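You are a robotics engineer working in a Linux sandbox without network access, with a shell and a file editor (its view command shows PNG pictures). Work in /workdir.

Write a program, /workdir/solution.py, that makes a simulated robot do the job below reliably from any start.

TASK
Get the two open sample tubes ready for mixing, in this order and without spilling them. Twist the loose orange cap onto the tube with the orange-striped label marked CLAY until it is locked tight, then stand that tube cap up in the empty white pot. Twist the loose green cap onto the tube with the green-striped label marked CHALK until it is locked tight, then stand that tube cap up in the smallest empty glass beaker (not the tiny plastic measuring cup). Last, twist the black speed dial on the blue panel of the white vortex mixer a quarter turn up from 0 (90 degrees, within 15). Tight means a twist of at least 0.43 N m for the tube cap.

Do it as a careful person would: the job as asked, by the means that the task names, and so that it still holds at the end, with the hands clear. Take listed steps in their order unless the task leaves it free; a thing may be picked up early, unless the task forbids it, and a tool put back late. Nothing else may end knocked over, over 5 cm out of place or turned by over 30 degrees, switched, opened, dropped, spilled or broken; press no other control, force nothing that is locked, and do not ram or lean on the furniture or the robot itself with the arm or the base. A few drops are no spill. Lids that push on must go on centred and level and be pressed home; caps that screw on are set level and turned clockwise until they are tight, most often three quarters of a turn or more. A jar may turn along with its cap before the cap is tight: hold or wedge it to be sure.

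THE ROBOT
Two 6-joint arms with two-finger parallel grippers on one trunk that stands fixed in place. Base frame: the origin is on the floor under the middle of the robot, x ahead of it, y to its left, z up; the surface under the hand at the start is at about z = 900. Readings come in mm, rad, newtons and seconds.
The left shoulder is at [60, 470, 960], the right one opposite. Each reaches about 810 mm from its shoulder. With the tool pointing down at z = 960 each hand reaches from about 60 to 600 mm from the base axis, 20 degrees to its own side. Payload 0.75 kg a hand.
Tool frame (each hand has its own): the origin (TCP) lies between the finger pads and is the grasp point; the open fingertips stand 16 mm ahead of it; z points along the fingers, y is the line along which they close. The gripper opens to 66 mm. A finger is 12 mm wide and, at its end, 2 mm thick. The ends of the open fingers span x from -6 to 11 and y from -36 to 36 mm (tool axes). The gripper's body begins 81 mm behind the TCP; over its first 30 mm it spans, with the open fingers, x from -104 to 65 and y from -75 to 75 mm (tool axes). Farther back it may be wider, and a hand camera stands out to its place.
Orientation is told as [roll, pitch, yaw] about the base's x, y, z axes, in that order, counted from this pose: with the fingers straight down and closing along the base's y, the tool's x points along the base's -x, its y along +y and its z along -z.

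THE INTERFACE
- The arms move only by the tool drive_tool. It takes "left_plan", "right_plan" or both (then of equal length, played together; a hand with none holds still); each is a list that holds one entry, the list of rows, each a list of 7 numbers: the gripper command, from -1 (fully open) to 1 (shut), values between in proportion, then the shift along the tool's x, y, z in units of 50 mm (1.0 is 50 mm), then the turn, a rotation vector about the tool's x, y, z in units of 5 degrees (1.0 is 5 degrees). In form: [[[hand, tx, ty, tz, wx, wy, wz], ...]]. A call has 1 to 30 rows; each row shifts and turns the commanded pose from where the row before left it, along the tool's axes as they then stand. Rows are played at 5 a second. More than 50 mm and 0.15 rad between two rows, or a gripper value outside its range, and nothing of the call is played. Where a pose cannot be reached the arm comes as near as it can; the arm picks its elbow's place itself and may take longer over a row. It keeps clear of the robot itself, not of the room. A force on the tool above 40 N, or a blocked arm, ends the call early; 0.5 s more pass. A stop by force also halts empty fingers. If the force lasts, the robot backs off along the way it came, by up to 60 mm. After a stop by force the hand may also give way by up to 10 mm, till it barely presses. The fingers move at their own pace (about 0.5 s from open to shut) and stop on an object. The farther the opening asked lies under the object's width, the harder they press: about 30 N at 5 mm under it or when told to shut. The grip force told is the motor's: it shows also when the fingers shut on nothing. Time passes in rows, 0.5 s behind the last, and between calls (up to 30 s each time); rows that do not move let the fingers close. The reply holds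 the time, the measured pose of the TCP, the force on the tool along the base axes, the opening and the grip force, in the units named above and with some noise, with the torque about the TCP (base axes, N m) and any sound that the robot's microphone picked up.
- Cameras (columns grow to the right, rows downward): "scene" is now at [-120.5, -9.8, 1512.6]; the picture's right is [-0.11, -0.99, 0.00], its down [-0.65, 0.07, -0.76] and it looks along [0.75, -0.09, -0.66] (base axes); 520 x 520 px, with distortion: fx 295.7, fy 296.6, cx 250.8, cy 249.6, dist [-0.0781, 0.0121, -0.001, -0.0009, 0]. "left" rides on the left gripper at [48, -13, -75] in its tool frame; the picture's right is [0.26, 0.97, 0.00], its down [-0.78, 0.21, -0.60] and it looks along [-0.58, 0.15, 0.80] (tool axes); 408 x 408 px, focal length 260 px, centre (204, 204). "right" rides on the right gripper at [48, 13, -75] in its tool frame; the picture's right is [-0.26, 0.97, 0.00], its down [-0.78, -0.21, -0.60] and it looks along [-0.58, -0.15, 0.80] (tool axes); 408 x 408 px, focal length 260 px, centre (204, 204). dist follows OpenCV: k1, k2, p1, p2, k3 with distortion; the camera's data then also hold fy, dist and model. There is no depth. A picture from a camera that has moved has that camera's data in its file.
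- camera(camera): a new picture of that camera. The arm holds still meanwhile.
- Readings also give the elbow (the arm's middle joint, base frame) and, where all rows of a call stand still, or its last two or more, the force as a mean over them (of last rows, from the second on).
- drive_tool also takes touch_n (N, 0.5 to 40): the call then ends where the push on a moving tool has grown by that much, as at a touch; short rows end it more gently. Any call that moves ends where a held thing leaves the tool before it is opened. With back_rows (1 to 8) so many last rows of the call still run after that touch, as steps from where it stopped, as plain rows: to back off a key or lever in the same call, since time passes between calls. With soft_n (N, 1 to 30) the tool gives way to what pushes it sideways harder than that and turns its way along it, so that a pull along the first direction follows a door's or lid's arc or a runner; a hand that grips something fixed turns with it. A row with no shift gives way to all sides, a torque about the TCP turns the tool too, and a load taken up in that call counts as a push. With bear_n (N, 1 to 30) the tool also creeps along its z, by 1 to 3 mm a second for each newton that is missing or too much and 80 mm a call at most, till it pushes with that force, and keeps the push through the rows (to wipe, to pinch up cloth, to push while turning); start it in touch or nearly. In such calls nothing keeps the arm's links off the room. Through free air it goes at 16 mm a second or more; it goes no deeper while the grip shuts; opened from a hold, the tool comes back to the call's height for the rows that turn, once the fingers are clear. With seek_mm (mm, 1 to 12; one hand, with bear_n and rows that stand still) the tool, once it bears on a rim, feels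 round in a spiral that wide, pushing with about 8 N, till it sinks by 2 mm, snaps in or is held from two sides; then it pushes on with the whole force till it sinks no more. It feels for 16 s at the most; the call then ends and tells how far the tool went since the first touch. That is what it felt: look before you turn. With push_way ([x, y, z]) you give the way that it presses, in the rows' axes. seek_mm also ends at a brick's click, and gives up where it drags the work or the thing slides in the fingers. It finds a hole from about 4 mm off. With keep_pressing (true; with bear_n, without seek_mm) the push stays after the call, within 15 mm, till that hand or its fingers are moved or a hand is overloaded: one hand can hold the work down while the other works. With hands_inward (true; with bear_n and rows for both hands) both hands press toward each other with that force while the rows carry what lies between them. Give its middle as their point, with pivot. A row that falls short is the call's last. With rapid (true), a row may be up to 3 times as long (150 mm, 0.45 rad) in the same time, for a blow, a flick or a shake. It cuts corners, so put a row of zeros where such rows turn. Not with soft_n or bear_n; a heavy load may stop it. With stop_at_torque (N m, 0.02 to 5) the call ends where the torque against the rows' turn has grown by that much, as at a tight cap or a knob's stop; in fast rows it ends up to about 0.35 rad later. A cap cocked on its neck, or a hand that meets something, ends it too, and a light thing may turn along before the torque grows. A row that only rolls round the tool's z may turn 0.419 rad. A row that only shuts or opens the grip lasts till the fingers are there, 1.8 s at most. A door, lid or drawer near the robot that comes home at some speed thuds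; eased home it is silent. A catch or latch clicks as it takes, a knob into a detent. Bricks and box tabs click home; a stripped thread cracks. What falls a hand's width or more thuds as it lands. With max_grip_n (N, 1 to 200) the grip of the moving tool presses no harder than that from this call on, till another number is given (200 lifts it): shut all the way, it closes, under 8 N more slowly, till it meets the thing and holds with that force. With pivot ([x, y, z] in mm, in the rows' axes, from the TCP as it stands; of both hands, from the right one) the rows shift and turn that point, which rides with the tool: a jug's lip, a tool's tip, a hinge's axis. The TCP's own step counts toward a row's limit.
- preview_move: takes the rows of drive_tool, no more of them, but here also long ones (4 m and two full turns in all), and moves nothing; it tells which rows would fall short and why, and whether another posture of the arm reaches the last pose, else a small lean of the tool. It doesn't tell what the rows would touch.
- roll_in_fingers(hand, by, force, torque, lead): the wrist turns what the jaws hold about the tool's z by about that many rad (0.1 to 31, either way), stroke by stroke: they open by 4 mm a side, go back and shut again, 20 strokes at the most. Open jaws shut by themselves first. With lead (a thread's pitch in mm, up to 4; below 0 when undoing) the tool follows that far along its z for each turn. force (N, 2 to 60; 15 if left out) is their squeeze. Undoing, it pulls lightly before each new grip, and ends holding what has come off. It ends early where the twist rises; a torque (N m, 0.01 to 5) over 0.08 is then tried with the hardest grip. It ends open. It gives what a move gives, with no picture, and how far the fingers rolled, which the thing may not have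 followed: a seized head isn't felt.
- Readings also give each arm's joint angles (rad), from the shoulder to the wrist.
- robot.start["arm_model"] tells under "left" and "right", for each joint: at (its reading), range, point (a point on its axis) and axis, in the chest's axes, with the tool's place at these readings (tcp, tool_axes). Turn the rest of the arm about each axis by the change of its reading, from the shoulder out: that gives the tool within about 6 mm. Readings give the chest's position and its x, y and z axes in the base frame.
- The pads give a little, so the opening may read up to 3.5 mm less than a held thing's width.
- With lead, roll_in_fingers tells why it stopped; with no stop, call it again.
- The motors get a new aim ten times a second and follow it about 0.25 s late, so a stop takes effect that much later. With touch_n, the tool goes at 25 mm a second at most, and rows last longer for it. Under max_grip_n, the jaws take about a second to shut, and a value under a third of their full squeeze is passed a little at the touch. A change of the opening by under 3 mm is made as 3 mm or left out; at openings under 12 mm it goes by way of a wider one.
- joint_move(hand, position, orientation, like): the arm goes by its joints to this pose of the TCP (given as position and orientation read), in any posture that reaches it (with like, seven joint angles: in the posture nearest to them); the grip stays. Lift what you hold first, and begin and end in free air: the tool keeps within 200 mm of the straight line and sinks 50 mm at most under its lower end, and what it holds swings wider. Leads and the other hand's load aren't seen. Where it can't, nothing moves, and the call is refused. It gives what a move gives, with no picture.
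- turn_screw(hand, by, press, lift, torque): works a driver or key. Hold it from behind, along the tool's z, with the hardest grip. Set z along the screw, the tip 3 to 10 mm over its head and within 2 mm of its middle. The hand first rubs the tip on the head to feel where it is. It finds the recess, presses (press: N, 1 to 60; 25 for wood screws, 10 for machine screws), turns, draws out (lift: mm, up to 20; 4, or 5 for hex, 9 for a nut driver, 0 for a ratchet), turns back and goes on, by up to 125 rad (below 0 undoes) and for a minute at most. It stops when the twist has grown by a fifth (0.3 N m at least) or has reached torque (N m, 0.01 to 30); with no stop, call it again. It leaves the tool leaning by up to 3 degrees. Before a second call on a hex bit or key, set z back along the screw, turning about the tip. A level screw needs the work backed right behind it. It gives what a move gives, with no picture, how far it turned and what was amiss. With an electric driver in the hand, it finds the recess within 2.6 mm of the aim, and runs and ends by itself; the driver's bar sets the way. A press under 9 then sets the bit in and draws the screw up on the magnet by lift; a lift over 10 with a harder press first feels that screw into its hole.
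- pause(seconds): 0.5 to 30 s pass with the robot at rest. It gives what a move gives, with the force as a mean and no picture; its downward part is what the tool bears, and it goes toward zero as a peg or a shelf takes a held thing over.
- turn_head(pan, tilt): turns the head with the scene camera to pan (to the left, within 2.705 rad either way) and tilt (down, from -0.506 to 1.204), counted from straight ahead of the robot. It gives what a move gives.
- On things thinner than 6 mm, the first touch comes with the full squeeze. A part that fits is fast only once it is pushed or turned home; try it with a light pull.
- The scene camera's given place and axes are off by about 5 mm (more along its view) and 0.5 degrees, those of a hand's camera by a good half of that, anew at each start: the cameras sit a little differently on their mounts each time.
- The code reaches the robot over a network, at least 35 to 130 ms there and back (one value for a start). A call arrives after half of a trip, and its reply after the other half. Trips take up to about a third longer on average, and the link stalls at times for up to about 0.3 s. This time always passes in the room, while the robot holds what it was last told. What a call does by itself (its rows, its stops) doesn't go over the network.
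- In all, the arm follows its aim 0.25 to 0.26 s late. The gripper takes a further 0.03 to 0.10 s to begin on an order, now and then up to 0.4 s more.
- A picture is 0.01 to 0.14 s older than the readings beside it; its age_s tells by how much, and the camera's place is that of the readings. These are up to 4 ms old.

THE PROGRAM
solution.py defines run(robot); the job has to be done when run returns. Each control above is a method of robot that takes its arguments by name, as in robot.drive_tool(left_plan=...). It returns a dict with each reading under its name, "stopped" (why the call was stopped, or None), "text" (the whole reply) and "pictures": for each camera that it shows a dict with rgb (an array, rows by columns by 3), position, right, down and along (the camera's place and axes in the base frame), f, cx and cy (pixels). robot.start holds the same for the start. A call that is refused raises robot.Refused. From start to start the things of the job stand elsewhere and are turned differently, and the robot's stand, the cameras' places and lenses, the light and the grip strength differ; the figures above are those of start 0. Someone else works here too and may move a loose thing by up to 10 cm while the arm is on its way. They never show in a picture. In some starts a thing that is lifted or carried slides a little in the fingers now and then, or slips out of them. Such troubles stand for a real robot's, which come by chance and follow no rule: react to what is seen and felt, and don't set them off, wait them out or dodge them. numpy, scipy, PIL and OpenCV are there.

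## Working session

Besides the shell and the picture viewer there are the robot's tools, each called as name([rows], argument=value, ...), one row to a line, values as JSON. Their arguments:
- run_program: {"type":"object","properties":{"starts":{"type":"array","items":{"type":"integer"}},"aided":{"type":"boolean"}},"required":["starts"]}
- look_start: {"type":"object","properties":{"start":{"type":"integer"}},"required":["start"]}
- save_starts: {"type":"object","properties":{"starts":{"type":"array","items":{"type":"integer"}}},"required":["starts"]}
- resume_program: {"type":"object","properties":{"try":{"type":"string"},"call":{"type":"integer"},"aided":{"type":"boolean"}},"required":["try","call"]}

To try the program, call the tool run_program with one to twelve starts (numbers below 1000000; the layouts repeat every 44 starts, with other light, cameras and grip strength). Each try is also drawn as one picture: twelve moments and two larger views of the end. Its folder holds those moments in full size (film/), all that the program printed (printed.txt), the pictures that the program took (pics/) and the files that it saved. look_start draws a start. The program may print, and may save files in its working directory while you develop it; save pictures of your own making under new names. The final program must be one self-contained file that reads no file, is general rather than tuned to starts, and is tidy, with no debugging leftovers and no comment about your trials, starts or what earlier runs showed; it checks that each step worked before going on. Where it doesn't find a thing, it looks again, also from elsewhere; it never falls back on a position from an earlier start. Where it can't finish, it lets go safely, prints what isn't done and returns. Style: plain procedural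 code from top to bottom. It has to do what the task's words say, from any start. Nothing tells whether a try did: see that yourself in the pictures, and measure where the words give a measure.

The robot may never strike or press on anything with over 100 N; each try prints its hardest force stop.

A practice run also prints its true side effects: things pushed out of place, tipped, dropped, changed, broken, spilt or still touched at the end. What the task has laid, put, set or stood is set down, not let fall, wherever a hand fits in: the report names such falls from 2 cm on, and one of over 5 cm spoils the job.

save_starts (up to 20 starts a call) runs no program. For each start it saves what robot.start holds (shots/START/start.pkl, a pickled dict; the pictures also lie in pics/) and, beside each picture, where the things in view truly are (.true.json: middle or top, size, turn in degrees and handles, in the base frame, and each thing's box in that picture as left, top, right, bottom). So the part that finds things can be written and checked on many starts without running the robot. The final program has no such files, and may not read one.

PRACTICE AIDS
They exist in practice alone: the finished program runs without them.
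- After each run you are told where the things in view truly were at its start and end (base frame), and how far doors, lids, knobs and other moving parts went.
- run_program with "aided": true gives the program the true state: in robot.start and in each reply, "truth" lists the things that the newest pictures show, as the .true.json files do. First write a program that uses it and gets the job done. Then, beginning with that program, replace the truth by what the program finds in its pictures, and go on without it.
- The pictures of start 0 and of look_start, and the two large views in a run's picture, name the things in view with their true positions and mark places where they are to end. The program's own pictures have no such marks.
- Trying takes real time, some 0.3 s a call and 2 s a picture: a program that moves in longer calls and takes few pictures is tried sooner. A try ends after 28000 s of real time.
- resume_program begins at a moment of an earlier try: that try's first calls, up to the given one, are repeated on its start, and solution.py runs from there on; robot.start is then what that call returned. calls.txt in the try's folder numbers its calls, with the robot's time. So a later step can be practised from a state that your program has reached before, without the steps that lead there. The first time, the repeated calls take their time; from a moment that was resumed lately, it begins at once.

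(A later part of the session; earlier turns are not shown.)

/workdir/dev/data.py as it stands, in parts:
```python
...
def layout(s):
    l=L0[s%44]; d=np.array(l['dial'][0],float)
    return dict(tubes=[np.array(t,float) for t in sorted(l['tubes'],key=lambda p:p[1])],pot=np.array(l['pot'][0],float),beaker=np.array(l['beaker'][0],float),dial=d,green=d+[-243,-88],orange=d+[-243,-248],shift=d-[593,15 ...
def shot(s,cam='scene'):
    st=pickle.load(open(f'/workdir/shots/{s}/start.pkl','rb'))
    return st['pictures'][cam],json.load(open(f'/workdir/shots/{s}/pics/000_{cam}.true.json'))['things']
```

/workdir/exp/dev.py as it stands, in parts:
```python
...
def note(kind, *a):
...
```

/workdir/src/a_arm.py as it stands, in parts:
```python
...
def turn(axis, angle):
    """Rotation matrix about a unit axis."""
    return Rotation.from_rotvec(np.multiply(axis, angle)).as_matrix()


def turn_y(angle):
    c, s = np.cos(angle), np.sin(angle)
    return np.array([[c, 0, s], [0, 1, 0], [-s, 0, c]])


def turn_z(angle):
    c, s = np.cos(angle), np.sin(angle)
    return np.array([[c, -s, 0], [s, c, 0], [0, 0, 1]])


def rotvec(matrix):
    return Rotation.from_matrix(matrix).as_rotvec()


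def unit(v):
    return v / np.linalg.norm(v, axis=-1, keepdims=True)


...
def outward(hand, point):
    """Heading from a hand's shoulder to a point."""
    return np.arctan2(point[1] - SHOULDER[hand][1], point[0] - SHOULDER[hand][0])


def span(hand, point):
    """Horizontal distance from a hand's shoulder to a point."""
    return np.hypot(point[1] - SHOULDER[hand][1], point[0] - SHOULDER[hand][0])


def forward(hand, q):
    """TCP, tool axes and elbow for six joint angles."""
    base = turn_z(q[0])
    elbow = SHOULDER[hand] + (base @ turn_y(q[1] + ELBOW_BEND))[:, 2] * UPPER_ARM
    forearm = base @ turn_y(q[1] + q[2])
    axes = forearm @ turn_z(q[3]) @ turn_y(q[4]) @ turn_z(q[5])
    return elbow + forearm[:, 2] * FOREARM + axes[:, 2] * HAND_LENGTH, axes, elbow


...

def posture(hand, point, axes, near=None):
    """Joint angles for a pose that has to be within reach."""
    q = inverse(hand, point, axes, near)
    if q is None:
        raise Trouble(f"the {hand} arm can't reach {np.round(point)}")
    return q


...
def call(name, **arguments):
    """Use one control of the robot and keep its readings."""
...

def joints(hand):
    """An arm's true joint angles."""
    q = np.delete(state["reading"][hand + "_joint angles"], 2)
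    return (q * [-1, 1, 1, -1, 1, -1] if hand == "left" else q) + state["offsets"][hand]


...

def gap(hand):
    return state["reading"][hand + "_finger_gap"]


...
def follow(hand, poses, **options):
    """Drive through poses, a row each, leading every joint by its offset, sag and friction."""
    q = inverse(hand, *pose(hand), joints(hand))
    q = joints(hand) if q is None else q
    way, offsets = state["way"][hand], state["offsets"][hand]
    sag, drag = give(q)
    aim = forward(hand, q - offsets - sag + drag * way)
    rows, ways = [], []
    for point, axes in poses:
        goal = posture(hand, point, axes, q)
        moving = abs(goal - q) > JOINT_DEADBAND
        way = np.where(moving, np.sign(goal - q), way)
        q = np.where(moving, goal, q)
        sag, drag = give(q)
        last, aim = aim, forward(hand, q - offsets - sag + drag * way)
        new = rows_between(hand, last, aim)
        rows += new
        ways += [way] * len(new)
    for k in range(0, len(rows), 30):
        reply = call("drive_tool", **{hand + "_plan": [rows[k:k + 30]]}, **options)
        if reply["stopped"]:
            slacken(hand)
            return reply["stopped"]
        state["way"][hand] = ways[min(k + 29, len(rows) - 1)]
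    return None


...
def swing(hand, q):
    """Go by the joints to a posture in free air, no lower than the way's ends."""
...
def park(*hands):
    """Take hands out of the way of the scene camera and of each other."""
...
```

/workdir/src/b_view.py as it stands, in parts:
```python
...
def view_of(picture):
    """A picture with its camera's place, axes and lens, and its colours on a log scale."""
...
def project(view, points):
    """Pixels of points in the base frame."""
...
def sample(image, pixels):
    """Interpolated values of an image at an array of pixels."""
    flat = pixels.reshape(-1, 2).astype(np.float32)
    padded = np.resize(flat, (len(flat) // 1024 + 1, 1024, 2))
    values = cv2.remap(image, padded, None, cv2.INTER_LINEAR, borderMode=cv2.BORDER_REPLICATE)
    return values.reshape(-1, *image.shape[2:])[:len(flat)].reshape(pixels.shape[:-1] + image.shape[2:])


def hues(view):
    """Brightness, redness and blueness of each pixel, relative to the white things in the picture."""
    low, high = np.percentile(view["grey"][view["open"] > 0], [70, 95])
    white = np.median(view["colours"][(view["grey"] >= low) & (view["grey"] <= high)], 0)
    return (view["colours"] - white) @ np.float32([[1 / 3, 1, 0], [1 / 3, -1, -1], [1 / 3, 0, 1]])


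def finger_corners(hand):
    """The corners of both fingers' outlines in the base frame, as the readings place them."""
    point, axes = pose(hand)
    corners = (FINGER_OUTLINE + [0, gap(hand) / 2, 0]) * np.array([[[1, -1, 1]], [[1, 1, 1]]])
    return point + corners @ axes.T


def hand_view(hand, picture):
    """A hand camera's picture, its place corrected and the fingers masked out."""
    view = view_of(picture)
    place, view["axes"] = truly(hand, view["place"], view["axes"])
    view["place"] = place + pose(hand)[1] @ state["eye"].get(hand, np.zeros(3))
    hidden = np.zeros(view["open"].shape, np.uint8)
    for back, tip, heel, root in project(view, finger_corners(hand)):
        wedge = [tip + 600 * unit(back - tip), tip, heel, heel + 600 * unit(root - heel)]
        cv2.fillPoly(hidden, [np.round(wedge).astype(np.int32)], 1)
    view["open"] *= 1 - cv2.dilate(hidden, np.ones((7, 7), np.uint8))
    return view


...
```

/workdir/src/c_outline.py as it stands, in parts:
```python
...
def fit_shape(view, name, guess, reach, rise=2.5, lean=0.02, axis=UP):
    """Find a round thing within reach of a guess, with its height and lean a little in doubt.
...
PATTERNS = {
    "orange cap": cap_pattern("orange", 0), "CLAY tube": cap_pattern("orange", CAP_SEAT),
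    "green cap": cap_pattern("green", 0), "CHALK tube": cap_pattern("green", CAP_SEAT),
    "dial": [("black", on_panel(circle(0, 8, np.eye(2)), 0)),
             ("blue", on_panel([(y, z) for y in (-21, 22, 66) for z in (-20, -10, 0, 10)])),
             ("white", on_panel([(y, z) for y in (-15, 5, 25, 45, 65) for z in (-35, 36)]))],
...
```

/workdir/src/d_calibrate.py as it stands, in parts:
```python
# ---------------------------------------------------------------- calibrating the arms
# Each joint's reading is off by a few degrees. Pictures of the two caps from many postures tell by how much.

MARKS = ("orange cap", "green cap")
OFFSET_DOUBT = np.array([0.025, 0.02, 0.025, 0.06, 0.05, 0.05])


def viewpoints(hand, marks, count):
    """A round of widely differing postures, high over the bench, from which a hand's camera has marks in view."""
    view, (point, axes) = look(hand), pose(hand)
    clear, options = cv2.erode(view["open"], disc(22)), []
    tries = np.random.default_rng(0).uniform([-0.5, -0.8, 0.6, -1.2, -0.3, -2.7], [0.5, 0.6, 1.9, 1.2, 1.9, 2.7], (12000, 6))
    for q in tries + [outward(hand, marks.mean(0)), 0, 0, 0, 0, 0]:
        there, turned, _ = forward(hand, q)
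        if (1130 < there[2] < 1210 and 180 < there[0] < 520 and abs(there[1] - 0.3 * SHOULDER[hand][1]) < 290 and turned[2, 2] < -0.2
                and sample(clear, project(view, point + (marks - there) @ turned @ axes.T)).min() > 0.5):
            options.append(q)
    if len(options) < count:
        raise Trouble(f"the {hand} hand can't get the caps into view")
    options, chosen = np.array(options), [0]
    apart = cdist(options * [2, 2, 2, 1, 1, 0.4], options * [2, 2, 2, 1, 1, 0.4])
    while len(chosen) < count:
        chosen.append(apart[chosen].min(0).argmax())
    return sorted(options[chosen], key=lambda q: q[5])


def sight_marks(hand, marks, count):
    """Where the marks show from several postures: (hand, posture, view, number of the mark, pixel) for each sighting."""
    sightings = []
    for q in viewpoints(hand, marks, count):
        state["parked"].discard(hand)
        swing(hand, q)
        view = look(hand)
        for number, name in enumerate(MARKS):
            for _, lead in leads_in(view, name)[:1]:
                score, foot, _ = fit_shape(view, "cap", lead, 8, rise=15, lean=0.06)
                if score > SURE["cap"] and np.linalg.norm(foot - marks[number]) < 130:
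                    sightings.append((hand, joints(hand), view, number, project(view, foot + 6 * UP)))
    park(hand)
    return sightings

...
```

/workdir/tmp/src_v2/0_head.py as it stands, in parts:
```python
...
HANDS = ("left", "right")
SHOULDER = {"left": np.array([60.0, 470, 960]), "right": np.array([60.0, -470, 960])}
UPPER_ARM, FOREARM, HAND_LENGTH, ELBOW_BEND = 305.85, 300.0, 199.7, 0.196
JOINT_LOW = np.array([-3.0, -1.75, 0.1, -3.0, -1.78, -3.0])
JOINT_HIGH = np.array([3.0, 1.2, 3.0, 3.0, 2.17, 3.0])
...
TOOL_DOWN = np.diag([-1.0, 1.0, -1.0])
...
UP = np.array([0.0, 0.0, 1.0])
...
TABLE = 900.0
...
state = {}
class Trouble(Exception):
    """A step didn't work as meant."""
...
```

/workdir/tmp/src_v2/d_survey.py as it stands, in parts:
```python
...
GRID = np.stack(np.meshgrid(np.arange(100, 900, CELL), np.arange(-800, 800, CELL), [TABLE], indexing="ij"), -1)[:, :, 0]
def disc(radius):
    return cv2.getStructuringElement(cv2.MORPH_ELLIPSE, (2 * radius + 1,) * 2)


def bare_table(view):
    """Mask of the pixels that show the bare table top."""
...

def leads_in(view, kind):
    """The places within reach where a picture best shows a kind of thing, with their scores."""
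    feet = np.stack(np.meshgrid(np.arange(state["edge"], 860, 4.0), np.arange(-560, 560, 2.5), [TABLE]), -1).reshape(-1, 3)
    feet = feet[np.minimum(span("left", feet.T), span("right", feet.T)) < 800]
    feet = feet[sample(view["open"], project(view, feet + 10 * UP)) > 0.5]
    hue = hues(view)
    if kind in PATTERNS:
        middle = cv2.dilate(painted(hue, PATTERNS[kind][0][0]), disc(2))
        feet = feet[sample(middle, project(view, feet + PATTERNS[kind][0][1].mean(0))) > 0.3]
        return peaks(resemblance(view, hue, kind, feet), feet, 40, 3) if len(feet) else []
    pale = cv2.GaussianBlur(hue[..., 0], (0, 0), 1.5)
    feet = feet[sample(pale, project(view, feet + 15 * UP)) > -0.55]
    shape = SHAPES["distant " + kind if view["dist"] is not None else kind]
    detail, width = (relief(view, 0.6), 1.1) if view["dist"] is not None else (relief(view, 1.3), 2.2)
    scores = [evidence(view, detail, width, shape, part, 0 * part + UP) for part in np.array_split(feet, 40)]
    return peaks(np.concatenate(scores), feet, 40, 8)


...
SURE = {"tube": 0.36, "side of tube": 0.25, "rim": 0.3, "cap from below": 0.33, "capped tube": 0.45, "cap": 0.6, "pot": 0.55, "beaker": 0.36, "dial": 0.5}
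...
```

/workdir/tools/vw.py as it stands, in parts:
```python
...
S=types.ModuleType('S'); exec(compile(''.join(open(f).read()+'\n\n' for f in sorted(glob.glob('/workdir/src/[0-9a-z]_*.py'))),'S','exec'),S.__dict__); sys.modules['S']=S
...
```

```bash
cd /workdir
python3 - <<'EOF'
import re
p='/workdir/src/a_arm.py'; s=open(p).read()
a=s.index('def forward(hand, q):'); b=s.index('def posture(')
s=s[:a]+'''def chain(q):
    """TCP, tool axes and elbow for six joint angles, counted from the shoulder."""
    base = turn_z(q[0])
    elbow = (base @ turn_y(q[1] + ELBOW_BEND))[:, 2] * UPPER_ARM
    forearm = base @ turn_y(q[1] + q[2])
    axes = forearm @ turn_z(q[3]) @ turn_y(q[4]) @ turn_z(q[5])
    return elbow + forearm[:, 2] * FOREARM + axes[:, 2] * HAND_LENGTH, axes, elbow


def shoulder(hand):
    return SHOULDER[hand] + state["errors"][hand]["shoulder"]


def forward(hand, q):
    """TCP, tool axes and elbow in the base frame."""
    point, axes, elbow = chain(q)
    return point + shoulder(hand), axes, elbow + shoulder(hand)


def inverse(hand, point, axes, near=None):
    """Joint angles for a pose (elbow up, wrist nearest to `near`); None if out of reach."""
    wrist = point - axes[:, 2] * HAND_LENGTH - shoulder(hand)
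    cosine = (wrist @ wrist - UPPER_ARM ** 2 - FOREARM ** 2) / (2 * UPPER_ARM * FOREARM)
    if abs(cosine) > 0.992:
        return None
    bend = np.arccos(cosine)
    heading = np.arctan2(wrist[1], wrist[0])
    lean = (np.arctan2(np.hypot(wrist[0], wrist[1]), wrist[2])
            - np.arctan2(FOREARM * np.sin(bend), UPPER_ARM + FOREARM * cosine))
    local = (turn_z(heading) @ turn_y(lean + bend)).T @ axes
    pitch, twist = np.arccos(np.clip(local[2, 2], -1, 1)), np.arctan2(local[1, 2], local[0, 2])
    if abs(twist - (0.0 if near is None else near[3])) > np.pi / 2:
        pitch, twist = -pitch, twist - np.pi * np.sign(twist)
    rest = (turn_z(twist) @ turn_y(pitch)).T @ local
    q = np.array([heading, lean - ELBOW_BEND, bend + ELBOW_BEND,
                  twist, pitch, np.arctan2(rest[1, 0], rest[0, 0])])
    return q if leeway(hand, q) > 0 else None


def leeway(hand, q):
    """The angle that is left to the joint nearest its limit."""
    read = q - state["errors"][hand]["joints"]
    return min((read - JOINT_LOW).min(), (JOINT_HIGH - read).min())


'''+s[b:]
a=s.index('def joints(hand):'); b=s.index('def gap(hand):')
s=s[:a]+'''def as_read(hand):
    """An arm's joint angles, TCP and tool axes as its motors tell them."""
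    reading = state["reading"]
    q = np.delete(reading[hand + "_joint angles"], 2) * ([-1, 1, 1, -1, 1, -1] if hand == "left" else 1)
    axes = Rotation.from_euler("xyz", reading[hand + "_orientation"]).as_matrix() @ TOOL_DOWN
    return q, np.array(reading[hand + "_position"], float), axes


def corrected(read, errors):
    """The true TCP and tool axes of an arm whose readings have these errors."""
    q, point, axes = read
    (before, old_axes, _), (after, new_axes, _) = chain(q), chain(q + errors["joints"])
    return point + after - before + errors["shoulder"], new_axes @ old_axes.T @ axes


def joints(hand):
    return as_read(hand)[0] + state["errors"][hand]["joints"]


def pose(hand):
    return corrected(as_read(hand), state["errors"][hand])


'''+s[b:]
s=s.replace('way, offsets = state["way"][hand], state["offsets"][hand]','way, offsets = state["way"][hand], state["errors"][hand]["joints"]')
open(p,'w').write(s)

p='/workdir/src/b_view.py'; s=open(p).read()
a=s.index('def hand_view(hand, picture):')
s=s[:a]+'''def aimed(view, errors):
    """A hand camera's view with the place and axes that it truly has, given its arm's errors."""
    point, axes = corrected(view["read"], errors)
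    axes = axes @ turn(errors["aim"], 1)
    return dict(view, place=point + axes @ (view["mount"] + errors["eye"]), axes=axes @ view["facing"])


def look(hand):
    """Take a picture with a hand's camera, and mask the fingers out."""
    view = view_of(call("camera", camera=hand)["pictures"][hand])
    _, point, axes = view["read"] = as_read(hand)
    view["mount"], view["facing"] = (view["place"] - point) @ axes, axes.T @ view["axes"]
    view = aimed(view, state["errors"][hand])
    hidden = np.zeros(view["open"].shape, np.uint8)
    for back, tip, heel, root in project(view, finger_corners(hand)):
        wedge = [tip + 600 * unit(back - tip), tip, heel, heel + 600 * unit(root - heel)]
        cv2.fillPoly(hidden, [np.round(wedge).astype(np.int32)], 1)
    view["open"] *= 1 - cv2.dilate(hidden, np.ones((7, 7), np.uint8))
    return view
'''
open(p,'w').write(s)

open('/workdir/src/d_calibrate.py','w').write('''# ---------------------------------------------------------------- calibrating the arms
# The joints' readings are off by degrees, the shoulders and cameras by millimetres.
# Pictures of the two caps from many postures tell by how much.

MARKS = ("orange cap", "green cap")
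DOUBTS = {"joints": np.array([0.025, 0.006, 0.006, 0.06, 0.05, 0.05]), "shoulder": np.array([8.0, 5, 2]),
          "aim": np.full(3, 0.005), "eye": np.full(3, 1.2)}


def find_fingertips(hand, view):
    """Correct the place of a hand's camera by the fingertips, if they show clearly against the table."""
    corners = finger_corners(hand)
    along = np.diff(corners, axis=1)[:, :, None]
    points = corners[:, :-1, None] + np.linspace(0.1, 0.9, 6)[:, None] * along
    shift = np.zeros(3)
    for reach in (22, 14, 8, 4):
        pixels = project(view, points - shift)
        normals = unit(project(view, points - shift + 0.01 * along) - pixels) @ [[0, 1], [-1, 0]]
        normals[0] *= -1
        offsets = np.arange(-reach, reach + 0.1, 0.25)
        across = pixels[..., None, :] + normals[..., None, :] * offsets[:, None]
        rise = np.gradient(sample(cv2.GaussianBlur(np.exp(view["grey"]), (0, 0), 0.7), across), axis=-1)
        edges = pixels + normals * offsets[rise.argmax(-1)][..., None]
        fit = least_squares(lambda s: ((project(view, points - s) - edges) * normals).sum(-1).ravel(),
                            shift, loss="soft_l1")
        shift = fit.x
    if np.mean(abs(fit.fun) < 1) >= 0.9:
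        state["errors"][hand]["eye"] = state["errors"][hand]["eye"] + shift @ pose(hand)[1]


def viewpoints(hand, marks, count):
    """A round of widely differing postures, high over the bench, from which a hand's camera has marks in view."""
    view, (point, axes) = look(hand), pose(hand)
    find_fingertips(hand, view)
    clear, options = cv2.erode(view["open"], disc(26)), []
    tries = np.random.default_rng(count).uniform([-0.5, -0.8, 0.7, -1.2, -0.3, -2.7], [0.5, 0.6, 1.9, 1.2, 1.9, 2.7], (12000, 6))
    for q in tries + [outward(hand, marks.mean(0)), 0, 0, 0, 0, 0]:
        there, turned, _ = forward(hand, q)
        if (1130 < there[2] < 1210 and 180 < there[0] < 520 and abs(there[1] - 0.3 * SHOULDER[hand][1]) < 290
                and turned[2, 2] < -0.2 and abs(q[4]) > 0.2
                and sample(clear, project(view, point + (marks - there) @ turned @ axes.T)).min() > 0.5):
            options.append(q)
    if len(options) < count:
        raise Trouble(f"the {hand} hand can't get the caps into view")
    options, chosen = np.array(options), [0]
    apart = cdist(options * [2, 2, 2, 1, 1, 0.4], options * [2, 2, 2, 1, 1, 0.4])
    while len(chosen) < count:
        chosen.append(apart[chosen].min(0).argmax())
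    return sorted(options[chosen], key=lambda q: q[5])


def sight_marks(hand, marks, count):
    """Where the marks show from several postures: (hand, view, number of the mark, pixel) for each sighting."""
    sightings = []
    for q in viewpoints(hand, marks, count):
        state["parked"].discard(hand)
        swing(hand, q)
        view = look(hand)
        for number, name in enumerate(MARKS):
            for _, lead in leads_in(view, name, marks[number], 110)[:1]:
                score, foot, axis = fit_shape(view, "cap", lead, 8, rise=15, lean=0.06)
                if score > SURE["cap"]:
                    sightings.append((hand, view, number, project(view, foot + 6 * axis)))
    park(hand)
    return sightings


def fit_errors(sightings, marks):
    """The errors of both arms that best explain the sightings, and by how many pixels they miss each."""
    def unpacked(x):
        parts = [dict(zip(DOUBTS, np.split(half, [6, 9, 12]))) for half in x[:30].reshape(2, 15)]
        errors = {hand: {kind: state["errors"][hand][kind] + part[kind] * DOUBTS[kind] for kind in DOUBTS}
                  for hand, part in zip(HANDS, parts)}
        return errors, marks + np.c_[1.5 * x[30:].reshape(2, 2), [6, 6]]

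    def misses(x):
        errors, places = unpacked(x)
        return np.array([project(aimed(view, errors[hand]), places[number]) - pixel for hand, view, number, pixel in sightings])

    x = np.zeros(34)
    for loss, grain in (("soft_l1", 3.0), ("cauchy", 1.0), ("cauchy", 0.4)):
        x = least_squares(lambda x: np.r_[misses(x).ravel() / grain, x], x, loss=loss, f_scale=2.5, max_nfev=15).x
    return unpacked(x)[0], np.linalg.norm(misses(x), axis=1)


def calibrate():
    """Find the arms' errors, so that both hands and the scene camera agree on where things are."""
    for count in (8, 9, 12):
        marks = np.array([state["places"][name] for name in MARKS])
        sightings = sight_marks("left", marks, count) + sight_marks("right", marks, count)
        errors, misses = fit_errors(sightings, marks)
        note("calibration", [[e * (1 if kind in ("eye", "shoulder") else 100) for kind, e in errors[hand].items()] for hand in HANDS], misses)
        if all(sum(sighting[0] == hand for sighting, miss in zip(sightings, misses) if miss < 1.5) >= 1.4 * count for hand in HANDS):
            state["errors"] = errors
            return
    raise Trouble("the hands' pictures of the caps don't agree")
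''')
EOF
python3 - <<'EOF'
import pickle,numpy as np
L=pickle.load(open('/workdir/runs/032_start1001/log.pkl','rb')); r=L[30][2]
print({k:v for k,v in r.items() if k.startswith('left')})
EOF
cat dev/data.py; cat dev/mock.py | head -60
```

```text
{}
import pickle,json,numpy as np,sys
sys.path.insert(0,'/workdir/dev')
L0=pickle.load(open('/workdir/dev/layouts0.pkl','rb'))
def layout(s):
    l=L0[s%44]; d=np.array(l['dial'][0],float)
    return dict(tubes=[np.array(t,float) for t in sorted(l['tubes'],key=lambda p:p[1])],pot=np.array(l['pot'][0],float),beaker=np.array(l['beaker'][0],float),dial=d,green=d+[-243,-88],orange=d+[-243,-248],shift=d-[593,158])
def shot(s,cam='scene'):
    st=pickle.load(open(f'/workdir/shots/{s}/start.pkl','rb'))
    return st['pictures'][cam],json.load(open(f'/workdir/shots/{s}/pics/000_{cam}.true.json'))['things']
import sys,pickle,runpy,copy,numpy as np
from scipy.spatial.transform import Rotation as Rot
class Refused(Exception): pass
class Mock:
    Refused=Refused
    def __init__(s,G,start):
        s.G=G; s.start=pickle.load(open(f'/workdir/shots/{start}/start.pkl','rb')); s.r=dict(s.start); s.t=0
        s.r['truth']=[dict(name=n,centre=c,yaw=0,tilt=0) for n,c in (('tube cap',[350,70,1021]),('sample tube',[359,153,955]))]
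        s.q={};s.cmd={}
        for h in('left','right'):
            q=np.delete(s.r[h+'_joint angles'],2); s.q[h]=q*[-1,1,1,-1,1,-1] if h=='left' else q
            s.cmd[h]=G['forward'](h,s.q[h]-G['give'](s.q[h])[0])[:2]
    def setq(s,h):
        qc=s.G['inverse'](h,*s.cmd[h],s.q[h])
        if qc is None: print('MOCK: unreachable command',h,s.cmd[h][0]); return
        sag,drag=s.G['give'](qc); s.q[h]=np.clip(s.q[h],qc+sag-drag,qc+sag+drag)
    def reply(s):
        r=dict(s.r); r['clock']=s.t; r['stopped']=None; r['text']=''
        for h,q in s.q.items():
            p,R,_=s.G['forward'](h,q); r[h+'_position']=p.round(1).tolist(); r[h+'_orientation']=Rot.from_matrix(R@np.diag([-1.,1,-1])).as_euler('xyz').round(3).tolist()
            r[h+'_joint angles']=np.insert(q*[-1,1,1,-1,1,-1] if h=='left' else q,2,0).tolist()
        return r
    def drive_tool(s,left_plan=None,right_plan=None,**k):
        for h,pl in(('left',left_plan),('right',right_plan)):
            if pl:
                assert 1<=len(pl[0])<=30
                for row in pl[0]:
                    assert np.linalg.norm(row[1:4])<=1 and np.radians(5*np.linalg.norm(row[4:]))<=(0.15 if any(row[1:6]) else .419),row
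                    p,R=s.cmd[h]; s.cmd[h]=(p+R@np.array(row[1:4])*50,R@Rot.from_rotvec(np.radians(np.array(row[4:])*5)).as_matrix()); s.setq(h); s.t+=.2
                    s.r[h+'_finger_gap']=33*(1-row[0])
        s.t+=.5; return s.reply()
    def joint_move(s,hand,position,orientation,like=None):
        s.cmd[hand]=(np.array(position),Rot.from_euler('xyz',orientation).as_matrix()@np.diag([-1.,1,-1]))
        q=np.delete(like,2); s.q[hand]=q*[-1,1,1,-1,1,-1] if hand=='left' else q; s.setq(hand); s.t+=2; return s.reply()
    def __getattr__(s,n): return lambda **k:s.reply()
if __name__=='__main__':
    import os; os.makedirs(f'/workdir/tmp/x_start{sys.argv[1]}',exist_ok=True); os.chdir(f'/workdir/tmp/x_start{sys.argv[1]}'); sys.path.insert(0,'/workdir'); import solution
    solution.run(Mock(vars(solution),int(sys.argv[1])))
```

```bash
cd /workdir && python3 - <<'EOF'
p='/workdir/src/d_survey.py'; s=open(p).read()
a=s.index('def leads_in(view, kind):'); b=s.index('    hue = hues(view)\n    if kind in PATTERNS:')
s=s[:a]+'''def leads_in(view, kind, around=np.array([500.0, 0, TABLE]), reach=560):
    """The places within reach where a picture best shows a kind of thing, with their scores."""
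    feet = around + np.stack(np.meshgrid(np.arange(-reach, reach, 4.0), np.arange(-reach, reach, 2.5), [0]), -1).reshape(-1, 3)
    feet = feet[(feet[:, 0] > state["edge"]) & (np.minimum(span("left", feet.T), span("right", feet.T)) < 800)]
    feet = feet[sample(view["open"], project(view, feet + 10 * UP)) > 0.5]
'''+s[b:]
open(p,'w').write(s)
EOF
cat > tools/leads.py <<'EOF'
import sys; sys.path.insert(0,'/workdir/tools')
from vw import *
from data import layout,shot
S.state.update(capped=set(),places={})
out={}
for s in range(int(sys.argv[1]),int(sys.argv[2])):
    v=S.view_of(shot(s)[0]); L=layout(s); bare=S.bare_table(v)
    S.state['edge']=S.GRID[np.argmax(S.sample(bare,S.project(v,S.GRID[:,100:220])).mean(1)>0.5),0,0]
    for kind,T in (('tube',L['tubes']),('pot',[L['pot']]),('beaker',[L['beaker']]),('orange cap',[L['orange']]),('green cap',[L['green']]),('dial',[L['dial']])):
        t=time.time(); ld=S.leads_in(v,kind); out[s,kind]=(ld,T,time.time()-t)
        if 'cap' in kind and ld: out[s,kind+' fit']=([S.fit_shape(v,'cap',ld[0][1],6,rise=0.3,lean=0.003)[:2]],T,0)
pickle.dump(out,open(sys.argv[3],'wb'))
EOF
cat > tools/leads2.py <<'EOF'
import pickle,sys,numpy as np
np.set_printoptions(precision=2,suppress=True,linewidth=200)
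out={}
for f in sys.argv[1:]: out.update(pickle.load(open(f,'rb')))
for kind in dict.fromkeys(k for s,k in out):
    ranks=[];sc=[];bad=[];false=[];err=[]
    for (s,k),(ld,T,t) in out.items():
        if k!=kind: continue
        for P in T:
            hit=[i for i,(c,p) in enumerate(ld) if np.linalg.norm(p[:2]-P)<30]
            ranks.append(hit[0] if hit else 9)
            if hit: sc.append(ld[hit[0]][0]); err.append(ld[hit[0]][1][:2]-P)
            if ranks[-1]>=len(T)+1: bad.append((s,ranks[-1]))
        false.append(max([c for c,p in ld if min(np.linalg.norm(p[:2]-P) for P in T)>=30] or [0]))
    print(kind,'ranks',np.bincount(ranks),'true',np.percentile(sc,[0,5,25,50]),'false',np.percentile(false,[50,95,100]),'err',np.std(err,0),'t %.1f'%t,bad[:12])
for x in ('',' fit'):
    d=np.array([(out[s,'orange cap'+x][0][0][1][:2]-out[s,'orange cap'+x][1][0])-(out[s,'green cap'+x][0][0][1][:2]-out[s,'green cap'+x][1][0]) for s,k in out if k=='green cap'+x and (s,'orange cap'+x) in out and out[s,'orange cap'+x][0] and out[s,k][0]]); print('cap difference',np.percentile(abs(d),[50,90,100],axis=0).T)
EOF
export OMP_NUM_THREADS=1 OPENBLAS_NUM_THREADS=1; time (python3 tools/leads.py 0 22 tmp/l1.pkl & python3 tools/leads.py 22 44 tmp/l2.pkl; wait); python3 tools/leads2.py tmp/l1.pkl tmp/l2.pkl
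```

```text
tube ranks [44 34  7  1  1  0  0  0  0  1] true [0.32 0.39 0.52 0.58] false [0.4  0.52 0.56] err [6.31 5.01] t 0.3 [(8, 9), (17, 4), (23, 3)]
pot ranks [33  0  1  0  1  0  0  0  0  9] true [0.31 0.36 0.59 0.66] false [0.43 0.48 0.65] err [6.81 5.35] t 0.3 [(4, 9), (5, 9), (10, 9), (16, 9), (17, 9), (18, 4), (21, 9), (27, 9), (31, 2), (35, 9), (36, 9)]
beaker ranks [40  1  0  0  0  0  1  0  0  2] true [0.2  0.32 0.4  0.46] false [0.31 0.35 0.38] err [7.92 5.56] t 0.3 [(13, 9), (15, 6), (29, 9)]
orange cap ranks [44] true [0.68 0.75 0.79 0.83] false [0. 0. 0.] err [5.86 4.36] t 0.3 []
orange cap fit ranks [44] true [0.92 0.92 0.93 0.93] false [0. 0. 0.] err [5.5  4.15] t 0.3 []
green cap ranks [44] true [0.84 0.85 0.88 0.9 ] false [0.4  0.48 0.48] err [5.3  4.43] t 0.3 []
green cap fit ranks [44] true [0.92 0.93 0.94 0.94] false [0. 0. 0.] err [5.43 4.35] t 0.3 []
dial ranks [43  1] true [0.44 0.49 0.69 0.8 ] false [0.51 0.59 0.62] err [8.29 5.82] t 0.3 []
cap difference [[0.  4.  4. ]
 [2.5 2.5 5. ]]
cap difference [[0.8  1.59 2.61]
 [0.87 2.05 3.31]]
real	1m58.967s
user	3m32.700s
sys	0m8.679s
```

```bash
cd /workdir && cat > tools/fric.py <<'EOF'
import sys; sys.path.insert(0,'/workdir/tools')
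from vw import *
def zero(): S.state['errors']={h:{k:0*v for k,v in S.DOUBTS.items()} for h in S.HANDS}
zero(); np.set_printoptions(precision=2)
def jac(q):
    p,A,_=S.chain(q); J=[]
    for i in range(6):
        d=np.zeros(6); d[i]=1e-5; p2,A2,_=S.chain(q+d); J.append(np.r_[(p2-p)/1000,S.rotvec(A2@A.T)]/1e-5)
    return np.array(J)
if __name__=='__main__':
  for d in sorted(glob.glob('/workdir/runs/03[01]_*')):
    L=pickle.load(open(d+'/log.pkl','rb'))
    for h in S.HANDS:
        T=[];F=[]
        for n,a,r in L:
            if n=='drive_tool' and h+'_plan' in a and len(a[h+'_plan'][0])>2:
                S.state['reading']=r; q=S.as_read(h)[0]; w=np.r_[r[h+'_ft_force'],r[h+'_ft_torque']]; T.append(jac(q)@w); F.append((np.linalg.norm(w[:3]),q[2]-.196,q[4]))
        if len(T)>8: print(d[-13:],h[0],len(T),'p90',np.percentile(np.abs(T),90,axis=0),'max F,bend,q4',np.array(max(F)))
EOF
python3 tools/fric.py
```

```text
030_start1001 l 12 p90 [1.44 2.71 5.15 0.43 3.46 0.09] max F,bend,q4 [27.3   0.59  0.9 ]
030_start1001 r 14 p90 [0.76 3.72 3.94 0.41 2.37 0.12] max F,bend,q4 [16.73  1.1   1.98]
030_start1002 l 19 p90 [0.96 4.22 4.63 0.59 2.77 0.1 ] max F,bend,q4 [18.55  1.18  0.65]
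030_start1002 r 14 p90 [0.81 4.01 4.6  0.56 2.73 0.09] max F,bend,q4 [18.22  1.32  0.71]
030_start1004 l 17 p90 [1.15 4.31 4.61 0.63 3.34 0.05] max F,bend,q4 [24.68  0.64  0.88]
030_start1010 l 14 p90 [1.48 3.84 6.06 0.58 3.92 0.1 ] max F,bend,q4 [24.11  0.91  0.84]
030_start1010 r 14 p90 [1.37 3.4  4.96 0.48 3.6  0.08] max F,bend,q4 [23.8   0.86  0.86]
030_start1013 l 14 p90 [2.37 3.23 5.01 0.73 3.67 0.08] max F,bend,q4 [21.64  0.98  1.01]
030_start1013 r 14 p90 [0.78 3.17 4.88 0.58 2.91 0.07] max F,bend,q4 [18.41  1.1   1.83]
030_start1017 l 23 p90 [1.16 3.86 5.18 0.87 3.22 0.08] max F,bend,q4 [24.31  0.82  1.9 ]
030_start1017 r 19 p90 [2.15 4.08 3.97 0.8  2.76 0.09] max F,bend,q4 [16.16  1.12  0.97]
030_start1020 l 24 p90 [1.99 4.6  5.84 0.49 4.49 0.09] max F,bend,q4 [35.96  0.34  1.06]
030_start1020 r 23 p90 [1.12 3.9  5.26 0.58 4.13 0.08] max F,bend,q4 [30.39  0.56  0.89]
030_start1025 l 14 p90 [1.38 3.33 4.49 0.52 2.86 0.09] max F,bend,q4 [27.13  0.57  1.14]
030_start1025 r 23 p90 [1.63 4.17 4.6  0.5  3.4  0.08] max F,bend,q4 [27.05  0.61  0.88]
031_start1001 l 18 p90 [1.67 3.33 5.68 0.71 4.51 0.1 ] max F,bend,q4 [28.53  0.51  1.83]
031_start1001 r 26 p90 [1.83 3.6  4.91 0.56 3.3  0.09] max F,bend,q4 [26.63  0.53  1.87]
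031_start1003 l 28 p90 [1.22 5.15 6.23 0.67 5.04 0.11] max F,bend,q4 [33.06  0.59  0.86]
031_start1003 r 40 p90 [1.68 3.63 5.47 1.02 3.54 0.08] max F,bend,q4 [31.03  0.48  1.75]
031_start1004 l 31 p90 [6.46 5.37 5.11 0.7  4.98 0.08] max F,bend,q4 [31.02  0.68  0.03]
031_start1004 r 18 p90 [1.66 2.09 4.46 0.67 3.9  0.08] max F,bend,q4 [26.75  0.48  1.9 ]
031_start1020 l 15 p90 [2.49 3.63 6.45 0.61 6.04 0.11] max F,bend,q4 [35.79  0.36  1.05]
031_start1020 r 11 p90 [1.89 2.33 5.54 0.96 3.79 0.07] max F,bend,q4 [28.7   0.48  1.9 ]
```

```bash
cd /workdir && cat > tools/fric2.py <<'EOF'
import sys; sys.path.insert(0,'/workdir/tools')
from fric import *
R=[]
for d in sorted(glob.glob('/workdir/runs/02[489]_*')+glob.glob('/workdir/runs/03*_*')):
    try: L=pickle.load(open(d+'/log.pkl','rb'))
    except Exception: continue
    for h in S.HANDS:
        for n,a,r in L:
            if n=='drive_tool' and h+'_plan' in a and len(a[h+'_plan'][0])>1 and 'bear_n' not in a:
                S.state['reading']=r; q=S.as_read(h)[0]; F=np.array(r[h+'_ft_force']); J=jac(q)
                R.append((np.linalg.norm(F),q[2]-.196,q[4],np.linalg.svd(J[:,:3],compute_uv=0)[-1],np.linalg.svd(J*[1,1,1,.2,.2,.2],compute_uv=0)[-1],bool(r['stopped']),np.linalg.norm(r[h+'_ft_torque'])))
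R=np.array(R)
for name,col,bins in (('bend',1,[0,.3,.4,.45,.5,.55,.6,.7,.8,1,1.3,3]),('q4',2,[-2,-.3,-.1,.1,.2,.3,.5,1,1.5,2.3])):
  for a,b in zip(bins,bins[1:]):
    m=(R[:,col]>=a)&(R[:,col]<b)
    if m.any(): print(name,a,b,m.sum(),np.percentile(R[m,0],[50,90,100]),'stops',R[m,5].sum(),'torque',R[m,6].max().round(2))
EOF
python3 tools/fric2.py
```

```text
bend 0 0.3 9 [19.85 31.75 32.54] stops 0.0 torque 0.45
bend 0.3 0.4 12 [32.47 35.71 35.96] stops 2.0 torque 0.44
bend 0.4 0.45 2 [22.84 28.23 29.58] stops 0.0 torque 0.41
bend 0.45 0.5 23 [28.78 31.13 34.6 ] stops 0.0 torque 0.49
bend 0.5 0.55 14 [29.46 32.09 32.26] stops 0.0 torque 0.45
bend 0.55 0.6 19 [25.25 30.16 33.06] stops 0.0 torque 0.44
bend 0.6 0.7 58 [24.9  29.01 32.67] stops 0.0 torque 0.47
bend 0.7 0.8 100 [22.49 27.12 30.86] stops 0.0 torque 0.47
bend 0.8 1 396 [18.52 23.83 28.93] stops 0.0 torque 0.77
bend 1 1.3 741 [15.61 20.21 26.39] stops 0.0 torque 0.77
bend 1.3 3 1373 [11.47 16.38 21.88] stops 0.0 torque 0.69
q4 -2 -0.3 120 [13.89 22.41 28.93] stops 0.0 torque 0.52
q4 -0.3 -0.1 8 [ 9.68 29.46 32.67] stops 0.0 torque 0.42
q4 -0.1 0.1 9 [29.31 30.9  31.02] stops 0.0 torque 0.43
q4 0.1 0.2 1 [15.69 15.69 15.69] stops 0.0 torque 0.4
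q4 0.3 0.5 25 [12.49 18.63 24.51] stops 0.0 torque 0.49
q4 0.5 1 1239 [10.32 20.8  33.06] stops 0.0 torque 0.54
q4 1 1.5 235 [13.41 21.76 35.96] stops 2.0 torque 0.77
q4 1.5 2.3 1110 [14.54 22.17 34.6 ] stops 0.0 torque 0.53
```

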